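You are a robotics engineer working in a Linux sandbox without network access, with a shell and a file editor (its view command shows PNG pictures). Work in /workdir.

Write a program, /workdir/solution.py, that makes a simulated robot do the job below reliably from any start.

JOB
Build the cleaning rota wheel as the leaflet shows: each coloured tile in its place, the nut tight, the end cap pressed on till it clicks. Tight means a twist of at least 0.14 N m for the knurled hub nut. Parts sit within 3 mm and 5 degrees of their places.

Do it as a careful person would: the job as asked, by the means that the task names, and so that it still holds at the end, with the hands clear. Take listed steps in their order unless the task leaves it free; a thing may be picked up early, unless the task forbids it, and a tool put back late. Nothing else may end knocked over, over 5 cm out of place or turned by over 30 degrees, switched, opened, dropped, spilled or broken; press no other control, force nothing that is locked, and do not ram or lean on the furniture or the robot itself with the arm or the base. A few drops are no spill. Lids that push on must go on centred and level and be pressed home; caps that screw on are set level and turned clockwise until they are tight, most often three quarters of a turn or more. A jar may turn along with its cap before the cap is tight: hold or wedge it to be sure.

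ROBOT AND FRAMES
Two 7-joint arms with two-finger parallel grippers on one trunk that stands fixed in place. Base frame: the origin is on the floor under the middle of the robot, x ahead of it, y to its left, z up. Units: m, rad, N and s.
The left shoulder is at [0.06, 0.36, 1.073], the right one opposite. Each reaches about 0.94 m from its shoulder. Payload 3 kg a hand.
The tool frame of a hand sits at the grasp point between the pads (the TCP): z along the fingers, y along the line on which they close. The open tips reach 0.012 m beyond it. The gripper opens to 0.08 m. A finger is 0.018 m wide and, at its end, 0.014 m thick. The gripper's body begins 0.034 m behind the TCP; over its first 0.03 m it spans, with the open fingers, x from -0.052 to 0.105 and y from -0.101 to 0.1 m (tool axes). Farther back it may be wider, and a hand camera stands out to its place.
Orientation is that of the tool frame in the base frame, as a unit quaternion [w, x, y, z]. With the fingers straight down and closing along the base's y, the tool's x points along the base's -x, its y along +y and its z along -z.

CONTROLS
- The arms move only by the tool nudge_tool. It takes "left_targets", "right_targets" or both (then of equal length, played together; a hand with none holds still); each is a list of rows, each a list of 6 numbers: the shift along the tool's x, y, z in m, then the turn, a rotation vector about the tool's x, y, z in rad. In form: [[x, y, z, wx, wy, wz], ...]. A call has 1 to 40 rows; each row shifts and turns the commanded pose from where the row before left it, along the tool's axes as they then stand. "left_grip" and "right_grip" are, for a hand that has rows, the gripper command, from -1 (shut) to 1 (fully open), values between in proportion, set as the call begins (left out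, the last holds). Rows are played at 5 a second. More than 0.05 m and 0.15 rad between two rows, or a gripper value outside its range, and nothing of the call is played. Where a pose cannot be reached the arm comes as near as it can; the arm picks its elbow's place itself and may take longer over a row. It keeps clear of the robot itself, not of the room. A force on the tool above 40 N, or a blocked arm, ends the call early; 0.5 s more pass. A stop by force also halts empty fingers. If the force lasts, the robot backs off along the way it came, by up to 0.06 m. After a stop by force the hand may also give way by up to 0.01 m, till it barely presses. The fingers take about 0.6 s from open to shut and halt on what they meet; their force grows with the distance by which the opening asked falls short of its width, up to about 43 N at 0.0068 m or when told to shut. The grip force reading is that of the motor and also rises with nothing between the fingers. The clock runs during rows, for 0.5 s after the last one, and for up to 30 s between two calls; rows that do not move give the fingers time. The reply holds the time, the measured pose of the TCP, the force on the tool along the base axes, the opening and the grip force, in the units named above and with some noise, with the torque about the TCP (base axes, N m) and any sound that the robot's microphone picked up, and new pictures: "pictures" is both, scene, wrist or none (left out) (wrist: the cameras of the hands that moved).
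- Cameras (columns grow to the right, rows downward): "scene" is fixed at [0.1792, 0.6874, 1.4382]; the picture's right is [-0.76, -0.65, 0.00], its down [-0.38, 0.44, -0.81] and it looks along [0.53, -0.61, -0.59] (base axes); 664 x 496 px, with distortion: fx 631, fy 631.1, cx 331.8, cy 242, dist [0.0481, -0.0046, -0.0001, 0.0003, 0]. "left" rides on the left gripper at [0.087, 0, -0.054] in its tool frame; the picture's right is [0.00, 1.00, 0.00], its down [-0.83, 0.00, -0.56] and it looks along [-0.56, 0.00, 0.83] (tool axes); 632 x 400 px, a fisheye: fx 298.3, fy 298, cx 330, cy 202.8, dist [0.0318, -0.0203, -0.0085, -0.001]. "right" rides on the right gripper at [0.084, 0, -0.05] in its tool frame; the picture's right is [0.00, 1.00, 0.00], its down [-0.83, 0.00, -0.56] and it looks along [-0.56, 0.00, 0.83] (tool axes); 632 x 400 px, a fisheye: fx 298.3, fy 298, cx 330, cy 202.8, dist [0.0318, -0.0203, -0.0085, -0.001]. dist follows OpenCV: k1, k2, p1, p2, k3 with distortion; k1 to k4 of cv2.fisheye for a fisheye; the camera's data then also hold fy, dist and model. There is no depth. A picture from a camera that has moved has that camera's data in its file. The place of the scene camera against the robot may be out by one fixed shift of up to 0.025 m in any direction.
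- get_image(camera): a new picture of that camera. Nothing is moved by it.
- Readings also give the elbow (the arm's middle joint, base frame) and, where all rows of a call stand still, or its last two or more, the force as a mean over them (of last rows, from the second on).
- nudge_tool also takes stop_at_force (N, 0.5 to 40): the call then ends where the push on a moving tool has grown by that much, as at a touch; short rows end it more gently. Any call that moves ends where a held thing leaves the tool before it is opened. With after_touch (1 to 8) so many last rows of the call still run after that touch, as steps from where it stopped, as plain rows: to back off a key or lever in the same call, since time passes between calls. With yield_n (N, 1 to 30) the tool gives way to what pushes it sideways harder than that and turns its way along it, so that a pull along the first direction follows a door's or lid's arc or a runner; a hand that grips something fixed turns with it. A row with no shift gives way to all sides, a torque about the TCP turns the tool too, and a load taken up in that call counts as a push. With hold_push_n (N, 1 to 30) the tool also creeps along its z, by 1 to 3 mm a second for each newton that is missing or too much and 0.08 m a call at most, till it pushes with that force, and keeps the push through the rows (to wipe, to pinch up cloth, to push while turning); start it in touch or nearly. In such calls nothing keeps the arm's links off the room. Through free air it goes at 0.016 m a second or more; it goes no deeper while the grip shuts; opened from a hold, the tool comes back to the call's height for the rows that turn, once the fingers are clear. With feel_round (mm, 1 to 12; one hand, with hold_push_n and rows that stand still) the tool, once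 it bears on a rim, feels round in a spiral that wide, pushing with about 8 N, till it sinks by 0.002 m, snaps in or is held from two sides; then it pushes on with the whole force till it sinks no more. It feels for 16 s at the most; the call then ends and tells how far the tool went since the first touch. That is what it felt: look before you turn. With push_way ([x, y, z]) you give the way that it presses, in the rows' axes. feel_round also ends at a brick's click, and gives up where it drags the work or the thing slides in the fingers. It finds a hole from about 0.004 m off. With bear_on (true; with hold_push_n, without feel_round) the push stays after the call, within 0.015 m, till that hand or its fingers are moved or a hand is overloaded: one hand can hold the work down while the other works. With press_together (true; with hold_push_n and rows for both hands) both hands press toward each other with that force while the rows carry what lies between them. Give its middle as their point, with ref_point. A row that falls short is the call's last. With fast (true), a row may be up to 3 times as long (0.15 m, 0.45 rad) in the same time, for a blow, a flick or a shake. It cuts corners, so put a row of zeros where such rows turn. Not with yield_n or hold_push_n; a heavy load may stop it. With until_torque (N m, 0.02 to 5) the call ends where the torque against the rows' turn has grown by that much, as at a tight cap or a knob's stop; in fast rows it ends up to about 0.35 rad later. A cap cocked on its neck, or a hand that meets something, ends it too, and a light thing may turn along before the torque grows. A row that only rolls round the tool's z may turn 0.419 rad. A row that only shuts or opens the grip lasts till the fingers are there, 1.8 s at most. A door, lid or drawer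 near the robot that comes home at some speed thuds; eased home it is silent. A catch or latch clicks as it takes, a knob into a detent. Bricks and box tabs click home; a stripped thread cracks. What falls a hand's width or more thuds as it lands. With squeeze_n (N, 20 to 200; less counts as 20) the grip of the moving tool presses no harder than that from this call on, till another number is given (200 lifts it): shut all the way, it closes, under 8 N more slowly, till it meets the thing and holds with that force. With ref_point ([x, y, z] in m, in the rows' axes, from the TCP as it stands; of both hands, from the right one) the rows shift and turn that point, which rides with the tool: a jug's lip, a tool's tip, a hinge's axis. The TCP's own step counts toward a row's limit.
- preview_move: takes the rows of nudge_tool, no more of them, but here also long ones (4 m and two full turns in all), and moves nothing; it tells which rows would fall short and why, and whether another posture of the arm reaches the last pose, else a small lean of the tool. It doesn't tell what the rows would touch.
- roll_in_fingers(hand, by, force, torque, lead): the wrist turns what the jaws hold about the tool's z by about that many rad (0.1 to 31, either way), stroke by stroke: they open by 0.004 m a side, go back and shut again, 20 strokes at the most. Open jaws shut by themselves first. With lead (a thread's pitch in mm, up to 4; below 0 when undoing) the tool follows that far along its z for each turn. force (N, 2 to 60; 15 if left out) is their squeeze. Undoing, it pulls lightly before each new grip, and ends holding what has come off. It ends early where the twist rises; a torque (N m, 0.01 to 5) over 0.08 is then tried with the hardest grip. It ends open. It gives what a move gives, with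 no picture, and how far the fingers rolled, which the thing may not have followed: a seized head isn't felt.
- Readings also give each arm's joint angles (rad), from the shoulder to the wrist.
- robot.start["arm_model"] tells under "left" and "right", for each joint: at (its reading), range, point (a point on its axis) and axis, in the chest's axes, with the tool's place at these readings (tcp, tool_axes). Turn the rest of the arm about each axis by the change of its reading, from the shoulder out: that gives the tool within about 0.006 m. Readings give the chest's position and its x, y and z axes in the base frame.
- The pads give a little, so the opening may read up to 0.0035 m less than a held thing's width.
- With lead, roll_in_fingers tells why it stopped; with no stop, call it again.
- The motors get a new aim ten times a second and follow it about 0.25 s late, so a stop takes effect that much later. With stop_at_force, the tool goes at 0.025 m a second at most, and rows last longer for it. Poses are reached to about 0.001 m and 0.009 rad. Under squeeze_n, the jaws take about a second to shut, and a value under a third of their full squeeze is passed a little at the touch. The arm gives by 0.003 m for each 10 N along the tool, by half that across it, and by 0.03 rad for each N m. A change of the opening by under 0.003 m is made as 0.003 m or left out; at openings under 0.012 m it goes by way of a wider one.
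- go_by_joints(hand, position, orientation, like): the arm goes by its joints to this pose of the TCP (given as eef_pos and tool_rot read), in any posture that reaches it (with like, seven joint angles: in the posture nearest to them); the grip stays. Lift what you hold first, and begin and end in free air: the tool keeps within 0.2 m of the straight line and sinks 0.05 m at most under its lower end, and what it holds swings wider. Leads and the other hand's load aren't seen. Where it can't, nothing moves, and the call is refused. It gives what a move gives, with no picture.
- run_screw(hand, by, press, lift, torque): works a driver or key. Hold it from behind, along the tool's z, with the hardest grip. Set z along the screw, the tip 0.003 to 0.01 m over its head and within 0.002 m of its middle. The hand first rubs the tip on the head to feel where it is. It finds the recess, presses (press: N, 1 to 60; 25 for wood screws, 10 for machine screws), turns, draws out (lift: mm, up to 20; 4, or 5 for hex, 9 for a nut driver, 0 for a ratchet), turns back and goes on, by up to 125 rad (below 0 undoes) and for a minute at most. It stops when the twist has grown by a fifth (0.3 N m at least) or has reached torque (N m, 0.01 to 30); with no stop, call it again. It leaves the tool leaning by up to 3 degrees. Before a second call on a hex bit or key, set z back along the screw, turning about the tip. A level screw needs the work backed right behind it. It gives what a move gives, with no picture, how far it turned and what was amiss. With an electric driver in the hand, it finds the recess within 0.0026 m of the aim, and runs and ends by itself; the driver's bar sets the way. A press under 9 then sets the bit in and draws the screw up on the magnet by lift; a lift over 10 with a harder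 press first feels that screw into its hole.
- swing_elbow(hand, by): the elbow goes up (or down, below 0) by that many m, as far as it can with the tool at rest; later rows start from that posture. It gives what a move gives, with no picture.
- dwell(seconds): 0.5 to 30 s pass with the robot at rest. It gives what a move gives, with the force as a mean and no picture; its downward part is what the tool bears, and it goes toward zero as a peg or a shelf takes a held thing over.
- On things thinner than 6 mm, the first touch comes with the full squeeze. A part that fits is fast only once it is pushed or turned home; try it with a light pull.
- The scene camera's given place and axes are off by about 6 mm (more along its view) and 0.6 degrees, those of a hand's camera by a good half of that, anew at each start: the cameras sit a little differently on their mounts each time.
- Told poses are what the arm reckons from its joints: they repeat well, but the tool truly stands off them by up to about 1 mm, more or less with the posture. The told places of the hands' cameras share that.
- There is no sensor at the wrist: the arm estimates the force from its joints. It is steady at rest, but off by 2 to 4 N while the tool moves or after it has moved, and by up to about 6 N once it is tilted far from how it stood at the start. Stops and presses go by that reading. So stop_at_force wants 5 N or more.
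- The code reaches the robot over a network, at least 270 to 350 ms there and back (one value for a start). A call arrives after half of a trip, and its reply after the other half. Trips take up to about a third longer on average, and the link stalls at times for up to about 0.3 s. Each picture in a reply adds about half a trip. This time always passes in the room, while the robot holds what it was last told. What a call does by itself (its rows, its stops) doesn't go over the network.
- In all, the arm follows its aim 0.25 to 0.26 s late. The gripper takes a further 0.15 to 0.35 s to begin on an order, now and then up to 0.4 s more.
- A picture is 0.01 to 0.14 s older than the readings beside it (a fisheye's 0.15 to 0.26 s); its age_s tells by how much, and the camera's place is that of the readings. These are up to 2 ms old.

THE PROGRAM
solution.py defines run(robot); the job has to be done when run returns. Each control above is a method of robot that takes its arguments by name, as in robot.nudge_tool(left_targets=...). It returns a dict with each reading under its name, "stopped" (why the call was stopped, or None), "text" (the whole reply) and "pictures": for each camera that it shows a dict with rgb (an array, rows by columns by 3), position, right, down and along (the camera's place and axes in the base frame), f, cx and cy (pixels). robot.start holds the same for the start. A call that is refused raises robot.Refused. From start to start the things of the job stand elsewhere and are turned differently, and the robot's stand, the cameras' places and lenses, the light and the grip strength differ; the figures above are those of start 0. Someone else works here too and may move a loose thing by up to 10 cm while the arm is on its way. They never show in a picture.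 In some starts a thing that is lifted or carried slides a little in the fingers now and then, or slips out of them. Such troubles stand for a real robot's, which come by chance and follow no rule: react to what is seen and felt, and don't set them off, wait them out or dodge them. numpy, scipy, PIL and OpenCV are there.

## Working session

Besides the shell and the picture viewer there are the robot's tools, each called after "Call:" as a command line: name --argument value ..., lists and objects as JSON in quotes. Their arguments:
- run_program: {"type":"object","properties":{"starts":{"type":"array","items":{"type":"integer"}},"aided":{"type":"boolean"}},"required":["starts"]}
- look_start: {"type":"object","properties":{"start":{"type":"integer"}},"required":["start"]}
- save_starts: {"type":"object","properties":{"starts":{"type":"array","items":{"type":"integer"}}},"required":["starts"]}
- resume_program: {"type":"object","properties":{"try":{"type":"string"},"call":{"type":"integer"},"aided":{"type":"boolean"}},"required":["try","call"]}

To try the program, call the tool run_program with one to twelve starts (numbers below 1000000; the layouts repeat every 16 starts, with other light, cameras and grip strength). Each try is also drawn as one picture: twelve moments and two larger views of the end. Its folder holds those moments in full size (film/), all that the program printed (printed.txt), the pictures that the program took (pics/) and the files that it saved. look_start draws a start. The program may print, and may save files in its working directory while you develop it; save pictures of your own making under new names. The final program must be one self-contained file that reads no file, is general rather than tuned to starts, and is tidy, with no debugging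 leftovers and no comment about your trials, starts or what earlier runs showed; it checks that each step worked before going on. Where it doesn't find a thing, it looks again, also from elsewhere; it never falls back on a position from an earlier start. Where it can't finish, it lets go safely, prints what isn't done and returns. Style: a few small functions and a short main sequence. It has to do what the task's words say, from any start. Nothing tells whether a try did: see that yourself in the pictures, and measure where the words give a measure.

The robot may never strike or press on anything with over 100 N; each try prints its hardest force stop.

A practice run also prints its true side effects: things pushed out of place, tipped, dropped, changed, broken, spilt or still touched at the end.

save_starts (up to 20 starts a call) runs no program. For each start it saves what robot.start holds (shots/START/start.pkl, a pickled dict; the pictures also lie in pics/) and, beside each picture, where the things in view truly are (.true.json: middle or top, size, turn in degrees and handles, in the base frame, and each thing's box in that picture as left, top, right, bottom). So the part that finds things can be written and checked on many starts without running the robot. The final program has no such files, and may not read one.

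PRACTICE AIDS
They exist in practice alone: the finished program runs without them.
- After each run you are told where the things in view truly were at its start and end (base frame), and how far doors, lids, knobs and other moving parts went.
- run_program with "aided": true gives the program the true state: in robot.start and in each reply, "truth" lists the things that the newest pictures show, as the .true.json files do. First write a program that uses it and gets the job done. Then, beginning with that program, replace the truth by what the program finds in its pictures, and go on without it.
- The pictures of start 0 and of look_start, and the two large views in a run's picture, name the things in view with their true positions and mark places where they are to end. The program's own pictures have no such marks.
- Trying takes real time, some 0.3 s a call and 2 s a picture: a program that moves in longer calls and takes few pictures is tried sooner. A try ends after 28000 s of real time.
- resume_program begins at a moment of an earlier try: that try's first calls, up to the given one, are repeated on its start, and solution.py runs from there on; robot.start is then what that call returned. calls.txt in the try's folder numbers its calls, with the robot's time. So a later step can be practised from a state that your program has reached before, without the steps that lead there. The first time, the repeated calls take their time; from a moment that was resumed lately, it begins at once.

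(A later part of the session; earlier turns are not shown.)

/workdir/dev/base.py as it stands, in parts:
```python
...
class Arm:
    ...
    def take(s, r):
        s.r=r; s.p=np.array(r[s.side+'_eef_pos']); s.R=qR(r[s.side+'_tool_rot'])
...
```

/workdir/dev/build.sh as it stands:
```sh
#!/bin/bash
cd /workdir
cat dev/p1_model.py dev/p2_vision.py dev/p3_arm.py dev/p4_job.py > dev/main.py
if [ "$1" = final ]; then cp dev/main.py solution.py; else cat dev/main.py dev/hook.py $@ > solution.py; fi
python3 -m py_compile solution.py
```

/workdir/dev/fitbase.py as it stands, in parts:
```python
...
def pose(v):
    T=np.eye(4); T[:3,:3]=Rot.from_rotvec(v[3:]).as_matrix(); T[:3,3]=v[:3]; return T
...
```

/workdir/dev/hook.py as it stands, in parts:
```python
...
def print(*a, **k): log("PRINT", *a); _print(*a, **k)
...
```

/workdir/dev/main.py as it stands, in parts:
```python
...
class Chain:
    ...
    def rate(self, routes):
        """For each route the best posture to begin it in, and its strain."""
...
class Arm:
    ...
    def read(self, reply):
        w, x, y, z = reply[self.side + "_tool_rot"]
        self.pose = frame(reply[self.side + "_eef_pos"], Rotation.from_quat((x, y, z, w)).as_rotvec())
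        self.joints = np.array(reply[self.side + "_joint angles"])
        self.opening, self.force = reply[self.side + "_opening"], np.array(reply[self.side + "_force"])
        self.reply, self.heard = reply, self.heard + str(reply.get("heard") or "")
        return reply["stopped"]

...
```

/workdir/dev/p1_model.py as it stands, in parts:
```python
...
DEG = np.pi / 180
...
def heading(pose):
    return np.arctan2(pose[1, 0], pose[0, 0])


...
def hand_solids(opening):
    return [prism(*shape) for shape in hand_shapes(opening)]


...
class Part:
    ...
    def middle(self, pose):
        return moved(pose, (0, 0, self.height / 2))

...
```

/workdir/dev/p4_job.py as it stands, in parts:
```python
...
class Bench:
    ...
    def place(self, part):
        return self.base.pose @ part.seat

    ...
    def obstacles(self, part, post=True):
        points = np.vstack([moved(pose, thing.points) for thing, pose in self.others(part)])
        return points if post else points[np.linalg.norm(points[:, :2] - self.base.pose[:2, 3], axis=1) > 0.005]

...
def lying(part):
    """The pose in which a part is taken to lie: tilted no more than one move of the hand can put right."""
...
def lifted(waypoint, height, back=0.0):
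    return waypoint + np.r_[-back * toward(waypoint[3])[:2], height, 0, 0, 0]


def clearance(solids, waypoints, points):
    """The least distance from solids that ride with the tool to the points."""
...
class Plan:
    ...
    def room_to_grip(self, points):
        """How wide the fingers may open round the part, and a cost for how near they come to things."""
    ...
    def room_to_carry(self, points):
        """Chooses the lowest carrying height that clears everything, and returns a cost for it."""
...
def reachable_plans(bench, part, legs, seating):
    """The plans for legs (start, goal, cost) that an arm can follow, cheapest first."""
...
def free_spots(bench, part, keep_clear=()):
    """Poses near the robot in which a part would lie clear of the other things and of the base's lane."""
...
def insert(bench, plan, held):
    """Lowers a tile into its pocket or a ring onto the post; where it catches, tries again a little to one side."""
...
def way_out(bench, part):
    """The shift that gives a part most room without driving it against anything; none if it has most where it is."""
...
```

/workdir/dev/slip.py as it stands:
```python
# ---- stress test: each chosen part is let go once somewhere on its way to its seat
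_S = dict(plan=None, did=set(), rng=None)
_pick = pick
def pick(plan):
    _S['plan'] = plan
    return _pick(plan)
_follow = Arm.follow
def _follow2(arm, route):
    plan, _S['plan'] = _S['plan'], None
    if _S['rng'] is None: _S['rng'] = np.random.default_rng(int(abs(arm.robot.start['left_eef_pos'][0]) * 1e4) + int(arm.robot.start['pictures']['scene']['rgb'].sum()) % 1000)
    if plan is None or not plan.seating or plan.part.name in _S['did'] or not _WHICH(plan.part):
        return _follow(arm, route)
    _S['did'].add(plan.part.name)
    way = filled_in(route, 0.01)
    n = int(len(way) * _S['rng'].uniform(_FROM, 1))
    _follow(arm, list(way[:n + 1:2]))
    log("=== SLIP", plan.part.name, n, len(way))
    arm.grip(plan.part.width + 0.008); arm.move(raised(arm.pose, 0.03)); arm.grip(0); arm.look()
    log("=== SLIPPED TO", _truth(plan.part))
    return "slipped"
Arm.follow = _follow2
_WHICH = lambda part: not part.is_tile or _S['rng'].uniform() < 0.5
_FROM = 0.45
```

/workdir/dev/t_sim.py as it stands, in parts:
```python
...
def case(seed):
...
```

```bash
cd /workdir; cat > /tmp/d.py <<'E'
import sys; sys.path.insert(0,'/workdir/dev')
from t_sim import *
def desc(pl): return None if pl is None else f"{pl.arm.side} take {pl.take[:2]} aim {pl.take[3]/DEG:.0f}>{pl.put[3]/DEG:.0f} lean {pl.take[4]/DEG:.0f} open {pl.opening:.3f} lift {pl.lift} seat {pl.seating} goal {pl.goal[:2,3]} cost {pl.cost:.1f}"
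for seed in 445,327:
    b,p,t=case(seed); print(t,p.pose[:2,3],b.leaflet.pose[:2,3],heading(b.leaflet.pose)/DEG, way_out(b,p))
    pls=reachable_plans(b,p,[(lying(p),b.place(p),0)],True)+reachable_plans(b,p,[(lying(p),s,0) for s in free_spots(b,p)[:1]],False); pts=b.obstacles(p)
    print(len(pls),[(x.room_to_grip(pts),x.room_to_carry(pts),desc(x)) for x in pls][:3])
    for lean in 20,35,55:
        print(lean,[(aim,round(clearance(hand_solids(0),[lifted(np.r_[p.middle(p.pose),aim*DEG,lean*DEG,0],p.height/2+.014+h) for h in (0,.04)],pts)*1e3),[round(float(a.chain.rate([[lifted(np.r_[p.middle(p.pose),aim*DEG,lean*DEG,0],h) for h in (.11,.02)]])[1][0]),1) for a in b.arms]) for aim in (-60,-30,0,30,60)])
E
python3 /tmp/d.py; grep -h "is not where it was" -B1 runs/0{14,16,20,21,22,23}*/log.txt | grep "fit#" | cut -c1-100; for d in runs/0{14,16,20,21,22,23}*; do grep -h -A200 "PRINT the .*\(tile\|collar\|bush\|cap\|nut\|disc\|wheel\) is not where it was;" $d/log.txt | grep -m1 "< examine" | cut -c1-130; done
```

```text
445 L3 spacer moved at [218. -89.   0.] tilt 0 [ 0.89 -0.02] [ 0.93 -0.01] 4.0 [-0.05  0.    0.  ]
0 []
20 [(-60, -11, [inf, inf]), (-30, 2, [inf, inf]), (0, 1, [inf, inf]), (30, 2, [inf, inf]), (60, -10, [inf, inf])]
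35 [(-60, -11, [inf, inf]), (-30, 6, [inf, inf]), (0, 20, [inf, inf]), (30, 15, [inf, inf]), (60, -7, [inf, inf])]
55 [(-60, -10, [inf, inf]), (-30, 15, [inf, inf]), (0, 16, [inf, inf]), (30, 12, [inf, inf]), (60, -8, [inf, inf])]
327 L6 wheel moved at [307. 279.   0.] tilt 0 [0.98 0.33] [ 0.95 -0.05] 6.000000000000001 [-0.12  0.03  0.  ]
0 []
20 [(-60, 20, [inf, inf]), (-30, 20, [inf, inf]), (0, 20, [inf, inf]), (30, 20, [inf, inf]), (60, 20, [inf, inf])]
35 [(-60, 20, [inf, inf]), (-30, 20, [inf, inf]), (0, 20, [inf, inf]), (30, 20, [inf, inf]), (60, 20, [inf, inf])]
55 [(-60, 20, [inf, inf]), (-30, 20, [inf, inf]), (0, 20, [inf, inf]), (30, 20, [inf, inf]), (60, 14, [inf, inf])]
[69]   fit#36 yellow tile share=0.03 at [589.4  289.37 740.01] h=178.5 tilt=0.0 change [-1.45 -0.79 
[225]   fit#91 spacer bush share=0.32 at [692.86  40.98 756.67] h=-5.9 tilt=0.7 change [-3.11 -2.91 
[130]   fit#65 purple tile share=0.24 at [ 557.82 -129.64  740.03] h=-62.9 tilt=0.0 change [1.06 0.8
[51]   fit#34 blue tile share=0.08 at [ 690.67 -196.33  740.07] h=-174.7 tilt=0.0 change [ 2.91 -3.4
[368]   fit#283 hub nut share=0.23 at [ 691.62 -105.53  740.  ] h=0.0 tilt=0.0 change [-1.77  1.49 -
[391]   fit#417 hub nut share=0.25 at [ 691.64 -105.35  739.99] h=-0.0 tilt=0.0 change [-1.96  1.45 
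[414]   fit#555 hub nut share=0.15 at [ 691.2  -105.27  739.95] h=0.0 tilt=0.0 change [-2.26  1.49 -
[437]   fit#697 hub nut share=0.19 at [ 691.87 -105.73  739.96] h=0.0 tilt=0.0 change [-0.04  0.68 -
[460]   fit#833 hub nut share=0.23 at [ 691.52 -105.48  739.98] h=0.0 tilt=0.0 change [-0.51  1.01 -
[116]   fit#50 purple tile share=0.13 at [ 567.83 -181.63  740.02] h=-170.4 tilt=0.0 change [-0.02 -
[263]   fit#86 brass collar share=0.23 at [853.99 256.42 739.98] h=0.0 tilt=0.0 change [0.01 1.79 0.
[331]   fit#114 hub nut share=0.60 at [ 711.25 -224.05  740.03] h=-0.0 tilt=0.7 change [-0.07 -0.28 
[71]   fit#38 yellow tile share=0.24 at [555.39 294.29 740.05] h=176.2 tilt=0.0 change [1.22 0.42 0.
[205]   fit#83 spacer bush share=0.08 at [ 854.26 -141.13  739.94] h=0.0 tilt=0.0 change [-1.59 -2.7
[58]   fit#32 end cap share=0.39 at [540.67 216.31 740.02] h=-0.6 tilt=0.0 change [ 1.71 -3.68  0.02
[93]   fit#60 end cap share=0.22 at [538.58 219.63 739.97] h=0.6 tilt=0.0 change [-0.42 -0.36 -0.03]
[51]   fit#34 blue tile share=0.09 at [ 679.17 -206.88  739.94] h=173.9 tilt=0.0 change [ 2.21 -1.43
[373]   fit#135 hub nut share=0.13 at [546.71 258.63 740.01] h=2.7 tilt=0.0 change [ 0.75 -1.41  0.0
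[410]   fit#153 hub nut share=0.23 at [547.71 262.29 739.97] h=-0.6 tilt=0.0 change [ 1.78  2.31 -0.
[446]   fit#171 hub nut share=0.13 at [544.94 260.62 740.04] h=-0.6 tilt=0.0 change [-0.97  0.6   0.
[482]   fit#189 hub nut share=0.15 at [545.14 260.98 740.01] h=-0.6 tilt=0.0 change [-0.77  0.97  0.
[51]   fit#31 blue tile share=0.06 at [ 687.83 -175.96  739.95] h=167.3 tilt=0.0 change [-0.74  2.58
[126]   fit#50 purple tile share=0.00 at [ 591.82 -179.37  740.06] h=60.3 tilt=0.0 change [ 0. -0.  
[168]   fit#89 purple tile share=0.42 at [ 571.59 -116.72  739.68] h=179.2 tilt=0.0 change [-1.62 -1
[67]   fit#38 yellow tile share=0.38 at [586.92 316.3  739.76] h=-126.8 tilt=0.0 change [ 0.22  1.73
[275] < examine middle [869.42 323.1  745.  ] tilt 1 toward -51 h 0 TRUE [([0.87, 0.322, 0.745], 0, -97.0)] cpu 1.0
[355] < examine middle [ 711.43 -223.44  748.  ] tilt 1 toward 129 h 0 TRUE [([0.711, -0.223, 0.748], 0, -73.0)] cpu 1.8
[95] < examine middle [605.15 356.61 748.  ] tilt 0 toward 69 h 177 TRUE [([0.605, 0.358, 0.748], 0, -92.0)] cpu 1.9
[222] < examine middle [861.88 -81.72 749.  ] tilt 0 toward -31 h -0 TRUE [([0.862, -0.081, 0.749], 0, -88.0)] cpu 1.8
[73] < examine middle [ 652.53 -259.34  748.  ] tilt 1 toward -98 h 178 TRUE [([0.652, -0.259, 0.748], 0, -92.0)] cpu 1.6
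[77] < examine middle [ 665.7  -243.64  748.  ] tilt 1 toward -107 h 167 TRUE [] cpu 2.2
[150] < examine middle [ 570.77 -248.29  747.99] tilt 2 toward 70 h 60 TRUE [] cpu 2.5
[194] < examine middle [ 571.76 -105.49  747.99] tilt 3 toward -2 h 180 TRUE [] cpu 2.1
[89] < examine middle [599.61 285.77 748.  ] tilt 0 toward -17 h 173 TRUE [([0.598, 0.285, 0.748], 0, -97.0)] cpu 1.9
```

```bash
cd /workdir; sed -i 's/uniform() < 0.5$/uniform() < 0.3/; s/^_FROM = .*/_FROM = 0.4/' dev/slip.py; python3 - <<'E'
s=open('/workdir/dev/slip.py').read()
s=s.replace("""plan.part.name in _S['did'] or not _WHICH(plan.part):
        return _follow(arm, route)
    _S['did'].add(plan.part.name)
""","""plan.part.name in _S['did']:
        return _follow(arm, route)
    _S['did'].add(plan.part.name)
    if not _WHICH(plan.part): return _follow(arm, route)
""")
open('/workdir/dev/slip.py','w').write(s)
E
dev/build.sh dev/slip.py
```

```text
(no output)
```

Call:
run_program --starts '[5,6,7,8]' --aided true

```text
start 5: the program ran to its end; ended at 1940 s after 745 calls; force stops 0; side effects: rota wheel on the floor; picture: runs/025_start5/film.png
truly, at the start (base frame, m): rota base middle [0.751, 0.044, 0.79], turned -86.0 degrees; red chore tile middle [0.758, 0.261, 0.748], turned -94.0 degrees; yellow chore tile middle [0.581, 0.291, 0.748], turned -72.0 degrees; blue chore tile middle [0.69, -0.178, 0.748], turned -88.0 degrees; orange chore tile middle [0.762, -0.184, 0.748], turned -96.0 degrees; green chore tile middle [0.679, 0.31, 0.748], turned -86.0 degrees; purple chore tile middle [0.573, -0.105, 0.748], turned -90.0 degrees; spacer bush middle [0.85, -0.173, 0.749], turned -58.0 degrees; room number wheel middle [0.899, 0.372, 0.749], turned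 -83.0 degrees; week disc middle [0.833, -0.291, 0.746], turned -86.0 degrees; brass collar middle [0.904, 0.221, 0.745], turned -107.0 degrees; knurled hub nut middle [0.74, -0.288, 0.748], turned -58.0 degrees; end cap middle [0.609, -0.29, 0.748], turned -108.0 degrees
truly, at the end (base frame, m): rota base middle [0.663, 0.05, 0.79], turned -84.0 degrees; red chore tile middle [0.593, 0.042, 0.762], turned -84.0 degrees; yellow chore tile middle [0.642, -0.024, 0.762], turned -23.0 degrees; blue chore tile middle [0.724, -0.015, 0.762], turned 36.0 degrees; orange chore tile middle [0.756, 0.06, 0.762], turned 96.0 degrees; green chore tile middle [0.709, 0.126, 0.762], turned 156.0 degrees; purple chore tile middle [0.626, 0.117, 0.762], turned -144.0 degrees; spacer bush middle [0.675, 0.051, 0.763], turned -85.0 degrees; room number wheel middle [0.252, 0.149, 0.034], turned -170.0 degrees; week disc middle [0.833, -0.291, 0.746], turned -86.0 degrees; brass collar middle [0.904, 0.221, 0.745], turned -107.0 degrees; knurled hub nut middle [0.74, -0.288, 0.748], turned -58.0 degrees; end cap middle [0.609, -0.29, 0.748], turned -108.0 degrees
the blue tile slipped out on its way; looking again
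the red tile slipped out on its way; looking again
the orange tile slipped out on its way; looking again
the orange tile slipped out on its way; looking again
the orange tile slipped out on its way; looking again
the spacer bush slipped out on its way; looking again
the room number wheel slipped out on its way; looking again
no hand can get there; looking again
no hand can get there; looking again
no hand can get there; looking again
no hand can get there; looking again
no hand can get there; looking again
no hand can get there; looking again
Stopped because no hand can get there. Not done: room number wheel not in place, week disc not in place, brass collar not in place, hub nut not in place, end cap not in place, nut not tight, cap not clicked on.

start 6: the program ran to its end; ended at 2320 s after 943 calls; force stops 0; side effects: none; picture: runs/025_start6/film.png
truly, at the start (base frame, m): rota base middle [0.766, 0.052, 0.79], turned -90.0 degrees; red chore tile middle [0.764, 0.265, 0.748], turned -86.0 degrees; yellow chore tile middle [0.595, 0.328, 0.748], turned -92.0 degrees; blue chore tile middle [0.686, -0.194, 0.748], turned -98.0 degrees; orange chore tile middle [0.761, -0.194, 0.748], turned -84.0 degrees; green chore tile middle [0.682, 0.329, 0.748], turned -98.0 degrees; purple chore tile middle [0.573, -0.093, 0.748], turned -108.0 degrees; spacer bush middle [0.881, -0.123, 0.749], turned -112.0 degrees; room number wheel middle [0.939, 0.269, 0.749], turned -88.0 degrees; week disc middle [0.844, -0.23, 0.746], turned -112.0 degrees; brass collar middle [0.84, 0.227, 0.745], turned -82.0 degrees; knurled hub nut middle [0.724, -0.334, 0.748], turned -64.0 degrees; end cap middle [0.603, -0.186, 0.748], turned -83.0 degrees
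truly, at the end (base frame, m): rota base middle [0.741, 0.05, 0.79], turned -85.0 degrees; red chore tile middle [0.671, 0.044, 0.762], turned -85.0 degrees; yellow chore tile middle [0.718, -0.023, 0.762], turned -25.0 degrees; blue chore tile middle [0.8, -0.017, 0.762], turned 35.0 degrees; orange chore tile middle [0.836, 0.058, 0.762], turned 95.0 degrees; green chore tile middle [0.788, 0.126, 0.762], turned 155.0 degrees; purple chore tile middle [0.707, 0.119, 0.762], turned -145.0 degrees; room number wheel middle [0.753, 0.051, 0.781], turned -85.0 degrees; week disc middle [0.754, 0.051, 0.797], turned -85.0 degrees; brass collar middle [0.753, 0.051, 0.808], turned -87.0 degrees; knurled hub nut middle [0.753, 0.051, 0.822], turned -24.0 degrees; end cap middle [0.753, 0.051, 0.841], turned 150.0 degrees
the yellow tile slipped out on its way; looking again
the orange tile slipped out on its way; looking again
the orange tile slipped out on its way; looking again
the spacer bush slipped out on its way; looking again
the room number wheel slipped out on its way; looking again
the week disc slipped out on its way; looking again
the brass collar slipped out on its way; looking again
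the hub nut slipped out on its way; looking again
the hub nut is not where it was put; looking again
the end cap slipped out on its way; looking again
the end cap is not where it was put; looking again
the end cap is not where it was put; looking again

start 7: the program ran to its end; ended at 3199 s after 1232 calls; force stops 0; side effects: none; picture: runs/025_start7/film.png
truly, at the start (base frame, m): rota base middle [0.711, 0.041, 0.79], turned -82.0 degrees; red chore tile middle [0.767, 0.328, 0.748], turned -69.0 degrees; yellow chore tile middle [0.592, 0.325, 0.748], turned -55.0 degrees; blue chore tile middle [0.688, -0.193, 0.748], turned -77.0 degrees; orange chore tile middle [0.785, -0.183, 0.748], turned -89.0 degrees; green chore tile middle [0.686, 0.305, 0.748], turned -90.0 degrees; purple chore tile middle [0.581, -0.201, 0.748], turned -98.0 degrees; spacer bush middle [0.861, -0.141, 0.749], turned -97.0 degrees; room number wheel middle [0.92, 0.379, 0.749], turned -121.0 degrees; week disc middle [0.852, -0.23, 0.746], turned -90.0 degrees; brass collar middle [0.774, 0.234, 0.745], turned -63.0 degrees; knurled hub nut middle [0.746, -0.329, 0.748], turned -93.0 degrees; end cap middle [0.643, -0.3, 0.748], turned -79.0 degrees
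truly, at the end (base frame, m): rota base middle [0.712, 0.041, 0.79], turned -82.0 degrees; red chore tile middle [0.642, 0.032, 0.762], turned -82.0 degrees; yellow chore tile middle [0.692, -0.033, 0.762], turned -22.0 degrees; blue chore tile middle [0.774, -0.022, 0.762], turned 38.0 degrees; orange chore tile middle [0.804, 0.054, 0.762], turned 98.0 degrees; green chore tile middle [0.755, 0.119, 0.762], turned 158.0 degrees; purple chore tile middle [0.674, 0.108, 0.762], turned -142.0 degrees; room number wheel middle [0.724, 0.042, 0.781], turned -142.0 degrees; week disc middle [0.723, 0.043, 0.797], turned -82.0 degrees; brass collar middle [0.723, 0.043, 0.808], turned 166.0 degrees; knurled hub nut middle [0.724, 0.043, 0.822], turned -132.0 degrees; end cap middle [0.724, 0.043, 0.841], turned -100.0 degrees
the yellow tile slipped out on its way; looking again
the red tile slipped out on its way; looking again
the red tile slipped out on its way; looking again
the purple tile slipped out on its way; looking again
the green tile slipped out on its way; looking again
the green tile slipped out on its way; looking again
the orange tile slipped out on its way; looking again
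the orange tile slipped out on its way; looking again
the spacer bush slipped out on its way; looking again
the room number wheel slipped out on its way; looking again
the week disc slipped out on its way; looking again
the brass collar slipped out on its way; looking again
the brass collar is not to be seen; looking again
the brass collar is not to be seen; looking again
the brass collar is not to be seen; looking again
the hub nut slipped out on its way; looking again
the end cap slipped out on its way; looking again

start 8: the program ran to its end; ended at 2357 s after 899 calls; force stops 0; side effects: none; picture: runs/025_start8/film.png
truly, at the start (base frame, m): rota base middle [0.76, 0.057, 0.79], turned -98.0 degrees; red chore tile middle [0.773, 0.282, 0.748], turned -97.0 degrees; yellow chore tile middle [0.586, 0.314, 0.748], turned -95.0 degrees; blue chore tile middle [0.676, -0.193, 0.748], turned -89.0 degrees; orange chore tile middle [0.744, -0.173, 0.748], turned -93.0 degrees; green chore tile middle [0.669, 0.298, 0.748], turned -92.0 degrees; purple chore tile middle [0.569, -0.182, 0.748], turned -80.0 degrees; spacer bush middle [0.824, -0.143, 0.749], turned -99.0 degrees; room number wheel middle [0.812, 0.425, 0.749], turned -90.0 degrees; week disc middle [0.828, -0.235, 0.746], turned -81.0 degrees; brass collar middle [0.856, 0.255, 0.745], turned -103.0 degrees; knurled hub nut middle [0.756, -0.311, 0.748], turned -102.0 degrees; end cap middle [0.706, -0.291, 0.748], turned -111.0 degrees
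truly, at the end (base frame, m): rota base middle [0.743, 0.061, 0.79], turned -108.0 degrees; red chore tile middle [0.676, 0.082, 0.762], turned -108.0 degrees; yellow chore tile middle [0.693, 0.002, 0.762], turned -48.0 degrees; blue chore tile middle [0.771, -0.024, 0.762], turned 12.0 degrees; orange chore tile middle [0.833, 0.031, 0.762], turned 72.0 degrees; green chore tile middle [0.815, 0.113, 0.762], turned 132.0 degrees; purple chore tile middle [0.736, 0.138, 0.762], turned -168.0 degrees; room number wheel middle [0.755, 0.057, 0.781], turned -109.0 degrees; week disc middle [0.755, 0.057, 0.797], turned 23.0 degrees; brass collar middle [0.755, 0.057, 0.808], turned -126.0 degrees; knurled hub nut middle [0.754, 0.057, 0.822], turned -65.0 degrees; end cap middle [0.754, 0.057, 0.841], turned -127.0 degrees
the yellow tile slipped out on its way; looking again
the red tile slipped out on its way; looking again
the spacer bush slipped out on its way; looking again
the fingers missed the spacer bush; looking again
the room number wheel slipped out on its way; looking again
the week disc slipped out on its way; looking again
the brass collar slipped out on its way; looking again
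the hub nut slipped out on its way; looking again
the hub nut slipped out on its way; looking again
the end cap slipped out on its way; looking again
```

```bash
cd /workdir; for s in 5 6; do echo "=========== $s"; grep -h "===\|PRINT\|< examine\|< plan_aside\|< best_plan\|< way_out\|make_way\|< slide\|held thing left" runs/025_start$s/log.txt | sed 's/cpu.*//; s/ q \[.*//; s/; the commanded.*//' | cut -c1-175 | head -72; done
```

```text
=========== 5
[65] < best_plan right take [ 0.69 -0.16  0.76] aim -88->34 lean 30->30 roll 0 back 0.016 open 0.060 lift 0.04 seating True goal [ 0.84 -0.03] cost 0.9
[73] === SLIP blue tile 35 41
[77] === SLIPPED TO [([0.797, -0.057, 0.767], 0, 34.0)]
[79] PRINT the blue tile slipped out on its way; looking again
[113] < examine middle [797.6  -57.14 767.57] tilt 0 toward -46 h -56 TRUE [([0.797, -0.057, 0.767], 0, 34.0)] 
[113] < best_plan right take [ 0.78 -0.07  0.78] aim 34->34 lean 30->30 roll 0 back 0.016 open 0.060 lift 0.04 seating True goal [ 0.84 -0.03] cost 0.3
[128] < best_plan left take [0.58 0.29 0.76] aim 107->180 lean 15->15 roll 0 back 0.000 open 0.060 lift 0.04 seating False goal [0.75 0.42] cost 2.4
[142] < best_plan left take [0.74 0.42 0.76] aim -0->-26 lean 30->30 roll -0 back 0.016 open 0.060 lift 0.04 seating True goal [ 0.76 -0.04] cost 0.1
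[160] < best_plan left take [0.76 0.28 0.76] aim -94->-86 lean 30->30 roll 0 back 0.016 open 0.060 lift 0.04 seating True goal [0.71 0.03] cost 0.2
[169] === SLIP red tile 21 33
[173] === SLIPPED TO [([0.705, 0.155, 0.763], 7, -97.0)]
[175] PRINT the red tile slipped out on its way; looking again
[213] < examine middle [705.6  172.27 760.58] tilt 27 toward 130 h -177 TRUE [([0.705, 0.155, 0.763], 7, -97.0)] 
[213] < plan_aside left take [0.7  0.18 0.77] aim -99->-90 lean 34->15 roll 14 back 0.000 open 0.060 lift 0.04 seating False goal [0.59 0.42] cost 1.3
[245] < examine middle [592.58 401.06 748.  ] tilt 1 toward 41 h 178 TRUE [([0.592, 0.401, 0.748], 0, -91.0)] 
[245] < best_plan left take [0.59 0.42 0.76] aim -92->-86 lean 30->30 roll 0 back 0.016 open 0.060 lift 0.04 seating True goal [0.71 0.03] cost 0.2
[262] < best_plan left take [ 0.57 -0.11  0.76] aim -90->-120 lean 15->15 roll 0 back 0.000 open 0.060 lift 0.04 seating False goal [0.75 0.42] cost 3.1
[275] < best_plan left take [0.74 0.41 0.76] aim 60->34 lean 30->30 roll 0 back 0.016 open 0.060 lift 0.04 seating True goal [0.75 0.11] cost 0.3
[292] < best_plan left take [0.68 0.29 0.76] aim 94->-26 lean 30->30 roll 0 back 0.016 open 0.060 lift 0.04 seating True goal [0.83 0.11] cost 0.8
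[309] < best_plan None 
[320] < slide_base checkpoint 320 
[320] < best_plan right take [ 0.76 -0.19  0.76] aim -97->-240 lean 15->15 roll 0 back 0.000 open 0.060 lift 0.04 seating False goal [ 0.71 -0.18] cost 3.0
[330]   . nudge r 31  t=746.5 [0.7589, -0.1839, 0.8012] F [1.3, 3.1, 0.3] op 0.0  stopped in row 4 (right hand): the held thing left the tool
[332] PRINT the orange tile slipped out on its way; looking again
[356] < examine middle [ 763.29 -183.1   748.  ] tilt 1 toward -46 h 180 TRUE [([0.763, -0.183, 0.748], 0, -90.0)] 
[356] < best_plan right take [ 0.76 -0.18  0.76] aim -90->-240 lean 15->15 roll -0 back 0.000 open 0.060 lift 0.04 seating False goal [ 0.71 -0.18] cost 3.0
[365]   . nudge r 32  t=818.5 [0.7518, -0.1811, 0.8015] F [2.0, 2.3, -2.5] op 0.0252  stopped in row 9 (right hand): the held thing left the tool
[367] PRINT the orange tile slipped out on its way; looking again
[391] < examine middle [ 754.32 -182.77  748.  ] tilt 1 toward -35 h 154 TRUE [([0.754, -0.182, 0.748], 0, -116.0)] 
[391] < best_plan right take [ 0.75 -0.18  0.76] aim -116->-240 lean 15->15 roll 0 back 0.000 open 0.060 lift 0.04 seating False goal [ 0.71 -0.18] cost 2.9
[404] < best_plan right take [ 0.72 -0.19  0.76] aim 120->96 lean 30->30 roll 0 back 0.016 open 0.060 lift 0.04 seating True goal [0.76 0.06] cost 0.4
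[413] === SLIP orange tile 24 32
[417] === SLIPPED TO [([0.758, -0.003, 0.778], 0, 96.0)]
[419] PRINT the orange tile slipped out on its way; looking again
[453] < examine middle [758.    -3.61 778.15] tilt 1 toward -180 h 6 TRUE [([0.758, -0.003, 0.778], 0, 96.0)] 
[453] < best_plan right take [ 0.76 -0.02  0.79] aim 96->96 lean 30->30 roll -0 back 0.016 open 0.060 lift 0.04 seating True goal [0.76 0.06] cost 0.4
[470] < best_plan right take [ 0.85 -0.18  0.76] aim 75->69 lean 40->40 roll 0 back 0.004 open 0.055 lift 0.04 seating True goal [0.68 0.05] cost 0.5
[479] === SLIP spacer bush 28 51
[483] === SLIPPED TO [([0.651, -0.066, 0.772], 35, -60.0)]
[485] PRINT the spacer bush slipped out on its way; looking again
[518] < examine middle [651.35 -66.6  773.11] tilt 36 toward -113 h -5 TRUE [([0.651, -0.066, 0.772], 35, -60.0)] 
[518] < plan_aside right take [ 0.65 -0.07  0.78] aim -106->-106 lean -20->15 roll 4 back 0.002 open 0.055 lift 0.04 seating False goal [ 0.55 -0.14] cost 0.4
[549] < examine middle [ 549.39 -139.71  749.  ] tilt 1 toward -93 h -1 TRUE [([0.549, -0.139, 0.749], 0, -65.0)] 
[549] < best_plan right take [ 0.55 -0.14  0.76] aim 89->69 lean 40->40 roll 0 back 0.004 open 0.055 lift 0.04 seating True goal [0.67 0.05] cost 0.6
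[573] < best_plan left take [0.9  0.37 0.76] aim -8->-9 lean 35->35 roll 0 back 0.004 open 0.051 lift 0.04 seating True goal [0.67 0.05] cost 1.4
[583] === SLIP room number wheel 55 73
[587] === SLIPPED TO [([0.211, 0.118, 0.055], 16, -170.0)]
[589] PRINT the room number wheel slipped out on its way; looking again
[612] < examine middle [967.94   8.   838.48] tilt 35 toward -173 h -2 TRUE [([0.228, 0.131, 0.043], 32, -171.0)] 
[612] < plan_aside None 
[612] < way_out [-120.    0.    0.] 
[612] PRINT no hand can get there; looking again
[634] < examine middle [967.96   7.9  838.49] tilt 35 toward -173 h -2 TRUE [([0.232, 0.135, 0.041], 30, -171.0)] 
[634] < plan_aside None 
[634] < way_out [-120.    0.    0.] 
[634] PRINT no hand can get there; looking again
[656] < examine middle [967.92   7.99 838.41] tilt 35 toward -173 h -2 TRUE [([0.238, 0.137, 0.039], 28, -170.0)] 
[656] < plan_aside None 
[656] < way_out [-120.    0.    0.] 
[656] PRINT no hand can get there; looking again
[678] < examine middle [967.98   7.95 838.47] tilt 35 toward -173 h -1 TRUE [([0.241, 0.139, 0.038], 26, -169.0)] 
[678] < plan_aside None 
[678] < way_out [-120.    0.    0.] 
[678] PRINT no hand can get there; looking again
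[700] < examine middle [967.9    7.88 838.46] tilt 35 toward -173 h -2 TRUE [([0.244, 0.143, 0.036], 25, -170.0)] 
[700] < plan_aside None 
[700] < way_out [-120.    0.    0.] 
[700] PRINT no hand can get there; looking again
[722] < examine middle [967.97   8.   838.44] tilt 35 toward -173 h -1 TRUE [([0.248, 0.146, 0.035], 24, -170.0)] 
[722] < plan_aside None 
[722] < way_out [-120.    0.    0.] 
[722] PRINT no hand can get there; looking again
=========== 6
[50] < best_plan right take [ 0.68 -0.18  0.76] aim -98->30 lean 30->30 roll 0 back 0.016 open 0.055 lift 0.04 seating True goal [ 0.82 -0.02] cost 2.3
[65] < best_plan left take [0.59 0.33 0.76] aim 88->180 lean 15->15 roll -0 back 0.000 open 0.060 lift 0.04 seating False goal [0.71 0.46] cost 2.5
[79] < best_plan left take [0.7  0.46 0.76] aim 0->-30 lean 30->30 roll -0 back 0.016 open 0.060 lift 0.04 seating True goal [ 0.74 -0.02] cost 0.2
[88]   . nudge l 21  t=192.1 [0.6788, 0.3661, 0.8024] F [0.7, 0.2, 0.5] op 0.0  stopped in row 7 (left hand): the held thing left the tool
[88] === SLIP yellow tile 42 61
[92] === SLIPPED TO [([0.69, 0.409, 0.748], 0, -10.0)]
[94] PRINT the yellow tile slipped out on its way; looking again
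[122] < examine middle [688.7  408.02 748.  ] tilt 0 toward -127 h -101 TRUE [([0.69, 0.409, 0.748], 0, -10.0)] 
[122] < best_plan None 
[122] < plan_aside right take [ 0.57 -0.09  0.76] aim -108->-120 lean 15->15 roll 0 back 0.000 open 0.060 lift 0.04 seating False goal [ 0.59 -0.3 ] cost 0.1
[136] < best_plan None 
[148] < slide_base checkpoint 148 
[148] < best_plan None 
[148] < plan_aside None 
[148] < way_out [10.35 38.64  0.  ] 
[177] < examine middle [699.86 446.03 748.  ] tilt 0 toward -178 h -100 TRUE [([0.701, 0.447, 0.748], 0, -10.0)] 
[177] < best_plan left take [0.68 0.45 0.76] aim -10->-25 lean 25->25 roll 0 back 0.016 open 0.060 lift 0.04 seating True goal [ 0.64 -0.02] cost 0.8
[194] < best_plan left take [0.76 0.28 0.76] aim -86->-85 lean 30->30 roll 0 back 0.016 open 0.060 lift 0.04 seating True goal [0.59 0.04] cost 0.3
[210] < best_plan right take [ 0.59 -0.3   0.76] aim -120->-180 lean 15->15 roll 0 back 0.000 open 0.060 lift 0.04 seating False goal [ 0.59 -0.3 ] cost 3.2
[224] < best_plan right take [ 0.57 -0.3   0.76] aim -0->35 lean 20->20 roll 0 back 0.022 open 0.060 lift 0.04 seating True goal [0.62 0.12] cost 1.0
[239] < best_plan left take [0.68 0.31 0.76] aim 82->-24 lean 25->25 roll 0 back 0.016 open 0.060 lift 0.04 seating True goal [0.71 0.13] cost 1.1
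[255] < best_plan right take [ 0.76 -0.2   0.76] aim -85->-210 lean 15->15 roll 0 back 0.000 open 0.060 lift 0.04 seating False goal [ 0.71 -0.18] cost 2.8
[265]   . nudge r 27  t=565.7 [0.7562, -0.1916, 0.8013] F [-0.1, 0.8, 2.0] op 0.0  stopped in row 4 (right hand): the held thing left the tool
[267] PRINT the orange tile slipped out on its way; looking again
[291] < examine middle [ 757.99 -193.13  748.  ] tilt 0 toward -76 h -180 TRUE [([0.759, -0.194, 0.748], 0, -90.0)] 
[291] < best_plan right take [ 0.76 -0.19  0.76] aim -90->-210 lean 15->15 roll 0 back 0.000 open 0.060 lift 0.04 seating False goal [ 0.71 -0.18] cost 2.8
[304] < best_plan right take [ 0.73 -0.19  0.76] aim 151->95 lean 30->30 roll 0 back 0.016 open 0.060 lift 0.04 seating True goal [0.75 0.06] cost 0.3
[313] === SLIP orange tile 18 31
[317] === SLIPPED TO [([0.755, -0.075, 0.761], 13, 87.0)]
[319] PRINT the orange tile slipped out on its way; looking again
[352] < examine middle [754.18 -74.34 761.6 ] tilt 14 toward -77 h -2 TRUE [([0.755, -0.075, 0.761], 13, 87.0)] 
[352] < plan_aside right take [ 0.75 -0.08  0.77] aim -91->-90 lean 1->15 roll -4 back 0.000 open 0.060 lift 0.04 seating False goal [ 0.71 -0.18] cost 0.2
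[383] < examine middle [ 710.81 -180.48  748.  ] tilt 1 toward -25 h 0 TRUE [([0.712, -0.181, 0.748], 0, 90.0)] 
[383] < best_plan right take [ 0.71 -0.2   0.76] aim 90->95 lean 30->30 roll -0 back 0.016 open 0.060 lift 0.04 seating True goal [0.75 0.06] cost 0.1
[398] < best_plan right take [ 0.87 -0.13  0.76] aim 15->34 lean 35->35 roll -0 back 0.004 open 0.055 lift 0.04 seating True goal [0.67 0.05] cost 1.4
[407] === SLIP spacer bush 34 59
[411] === SLIPPED TO [([0.611, -0.019, 0.779], 0, -95.0)]
[413] PRINT the spacer bush slipped out on its way; looking again
[447] < examine middle [609.72 -19.18 779.35] tilt 1 toward 8 h 0 TRUE [([0.611, -0.019, 0.779], 0, -95.0)] 
[447] < best_plan right take [ 0.61 -0.02  0.79] aim 75->69 lean 40->40 roll 0 back 0.004 open 0.055 lift 0.04 seating True goal [0.67 0.05] cost 0.5
[465] < best_plan left take [0.93 0.27 0.76] aim 1->6 lean 40->40 roll 0 back 0.004 open 0.051 lift 0.12100000000000001 seating True goal [0.67 0.05] cost 6.0
[475] === SLIP room number wheel 65 71
[479] === SLIPPED TO [([0.588, 0.045, 0.779], 0, -82.0)]
[481] PRINT the room number wheel slipped out on its way; looking again
[514] < examine middle [585.68  44.63 780.  ] tilt 0 toward -49 h 8 TRUE [([0.588, 0.045, 0.779], 0, -82.0)] 
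[514] < best_plan left take [0.58 0.04 0.79] aim 53->51 lean 40->40 roll -0 back 0.004 open 0.051 lift 0.04 seating True goal [0.67 0.05] cost 0.2
[531] < best_plan right take [ 0.84 -0.24  0.76] aim 80->110 lean 40->40 roll -0 back 0.004 open 0.071 lift 0.04 seating True goal [0.67 0.05] cost 0.3
[541]   . nudge r 16  t=1255.2 [0.7788, -0.1486, 0.7968] F [2.7, 1.3, -0.7] op 0.0041  stopped in row 9 (right hand): the held thing left the tool
[541] === SLIP week disc 33 49
[545] === SLIPPED TO [([0.812, -0.183, 0.746], 0, -101.0)]
[547] PRINT the week disc slipped out on its way; looking again
[571] < examine middle [ 810.93 -182.87  746.  ] tilt 1 toward -27 h -12 TRUE [([0.812, -0.183, 0.746], 0, -101.0)] 
[571] < best_plan right take [ 0.81 -0.19  0.76] aim 93->110 lean 40->40 roll 0 back 0.004 open 0.071 lift 0.04 seating True goal [0.67 0.05] cost 0.2
[590] < best_plan left take [0.84 0.23 0.76] aim -60->-62 lean 40->40 roll -0 back 0.004 open 0.042 lift 0.04 seating True goal [0.67 0.05] cost 0.6
[600] === SLIP brass collar 48 50
[604] === SLIPPED TO [([0.673, 0.052, 0.808], 0, -86.0)]
[606] PRINT the brass collar slipped out on its way; looking again
[634] < examine middle [670.37  50.82 808.09] tilt 1 toward -155 h -0 TRUE [([0.673, 0.052, 0.808], 0, -86.0)] 
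[634] < best_plan right take [ 0.72 -0.33  0.76] aim -45->-1 lean 40->40 roll -0 back 0.004 open 0.048 lift 0.04 seating True goal [0.67 0.05] cost 0.7
[643] === SLIP hub nut 47 69
[647] === SLIPPED TO [([0.559, 0.044, 0.769], 54, -35.0)]
[649] PRINT the hub nut slipped out on its way; looking again
[684] < examine middle [553.52  43.61 766.6 ] tilt 5 toward -45 h 0 TRUE [([0.559, 0.044, 0.769], 54, -35.0)] 
[684] < plan_aside right take [0.55 0.04 0.77] aim -1->-1 lean 11->15 roll 4 back 0.007 open 0.048 lift 0.04 seating False goal [ 0.63 -0.14] cost 2.7
[697] PRINT the hub nut is not where it was put; looking again
[721] < examine middle [ 644.99 -139.55  748.  ] tilt 1 toward 33 h 0 TRUE [([0.646, -0.14, 0.748], 0, -16.0)] 
[721] < best_plan right take [ 0.64 -0.14  0.76] aim 75->69 lean 40->40 roll -0 back 0.004 open 0.048 lift 0.04 seating True goal [0.67 0.05] cost 0.5
[764] < slide_base checkpoint 764 
[764] < best_plan right take [ 0.6  -0.19  0.76] aim 90->66 lean 40->40 roll 0 back 0.004 open 0.034 lift 0.04 seating True goal [0.75 0.05] cost 0.5
[773] === SLIP end cap 28 44
[777] === SLIPPED TO [([0.73, -0.091, 0.749], 89, -151.0)]
[779] PRINT the end cap slipped out on its way; looking again
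```

```bash
cd /workdir; ls; ls dev; wc -l dev/p*.py dev/hook.py dev/slip.py; cat dev/build.sh; ls runs | tail -30
```

```text
__pycache__
dev
pics
runs
shots
solution.py
start0
base.py
build.sh
cam.py
colours.py
drop.py
embed.py
fit.pkl
fitbase.py
fv.py
hook.py
iktest.py
kin.py
main.py
old
p1_model.py
p2_vision.py
p3_arm.py
p4_job.py
showfit.py
slip.py
study.py
sum.sh
t_drop.py
t_exact.py
t_fail.py
t_find.py
t_free.py
t_geo.py
t_ins.py
t_plan.py
t_print.py
t_rough.py
t_shape.py
t_share.py
t_sil.py
t_sim.py
  291 dev/p1_model.py
  274 dev/p2_vision.py
  184 dev/p3_arm.py
  733 dev/p4_job.py
   85 dev/hook.py
   24 dev/slip.py
 1591 total
#!/bin/bash
cd /workdir
cat dev/p1_model.py dev/p2_vision.py dev/p3_arm.py dev/p4_job.py > dev/main.py
if [ "$1" = final ]; then cp dev/main.py solution.py; else cat dev/main.py dev/hook.py $@ > solution.py; fi
python3 -m py_compile solution.py
016_start3
016_start6
016_start7
016_start8
017_start6
018_start7
019_start7
020_start10
020_start11
020_start12
020_start13
020_start14
020_start9
021_start0
021_start15
022_start17
022_start18
022_start19
022_start20
022_start21
022_start22
023_start1
023_start2
023_start3
023_start4
024_start1
025_start5
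025_start6
025_start7
025_start8
```

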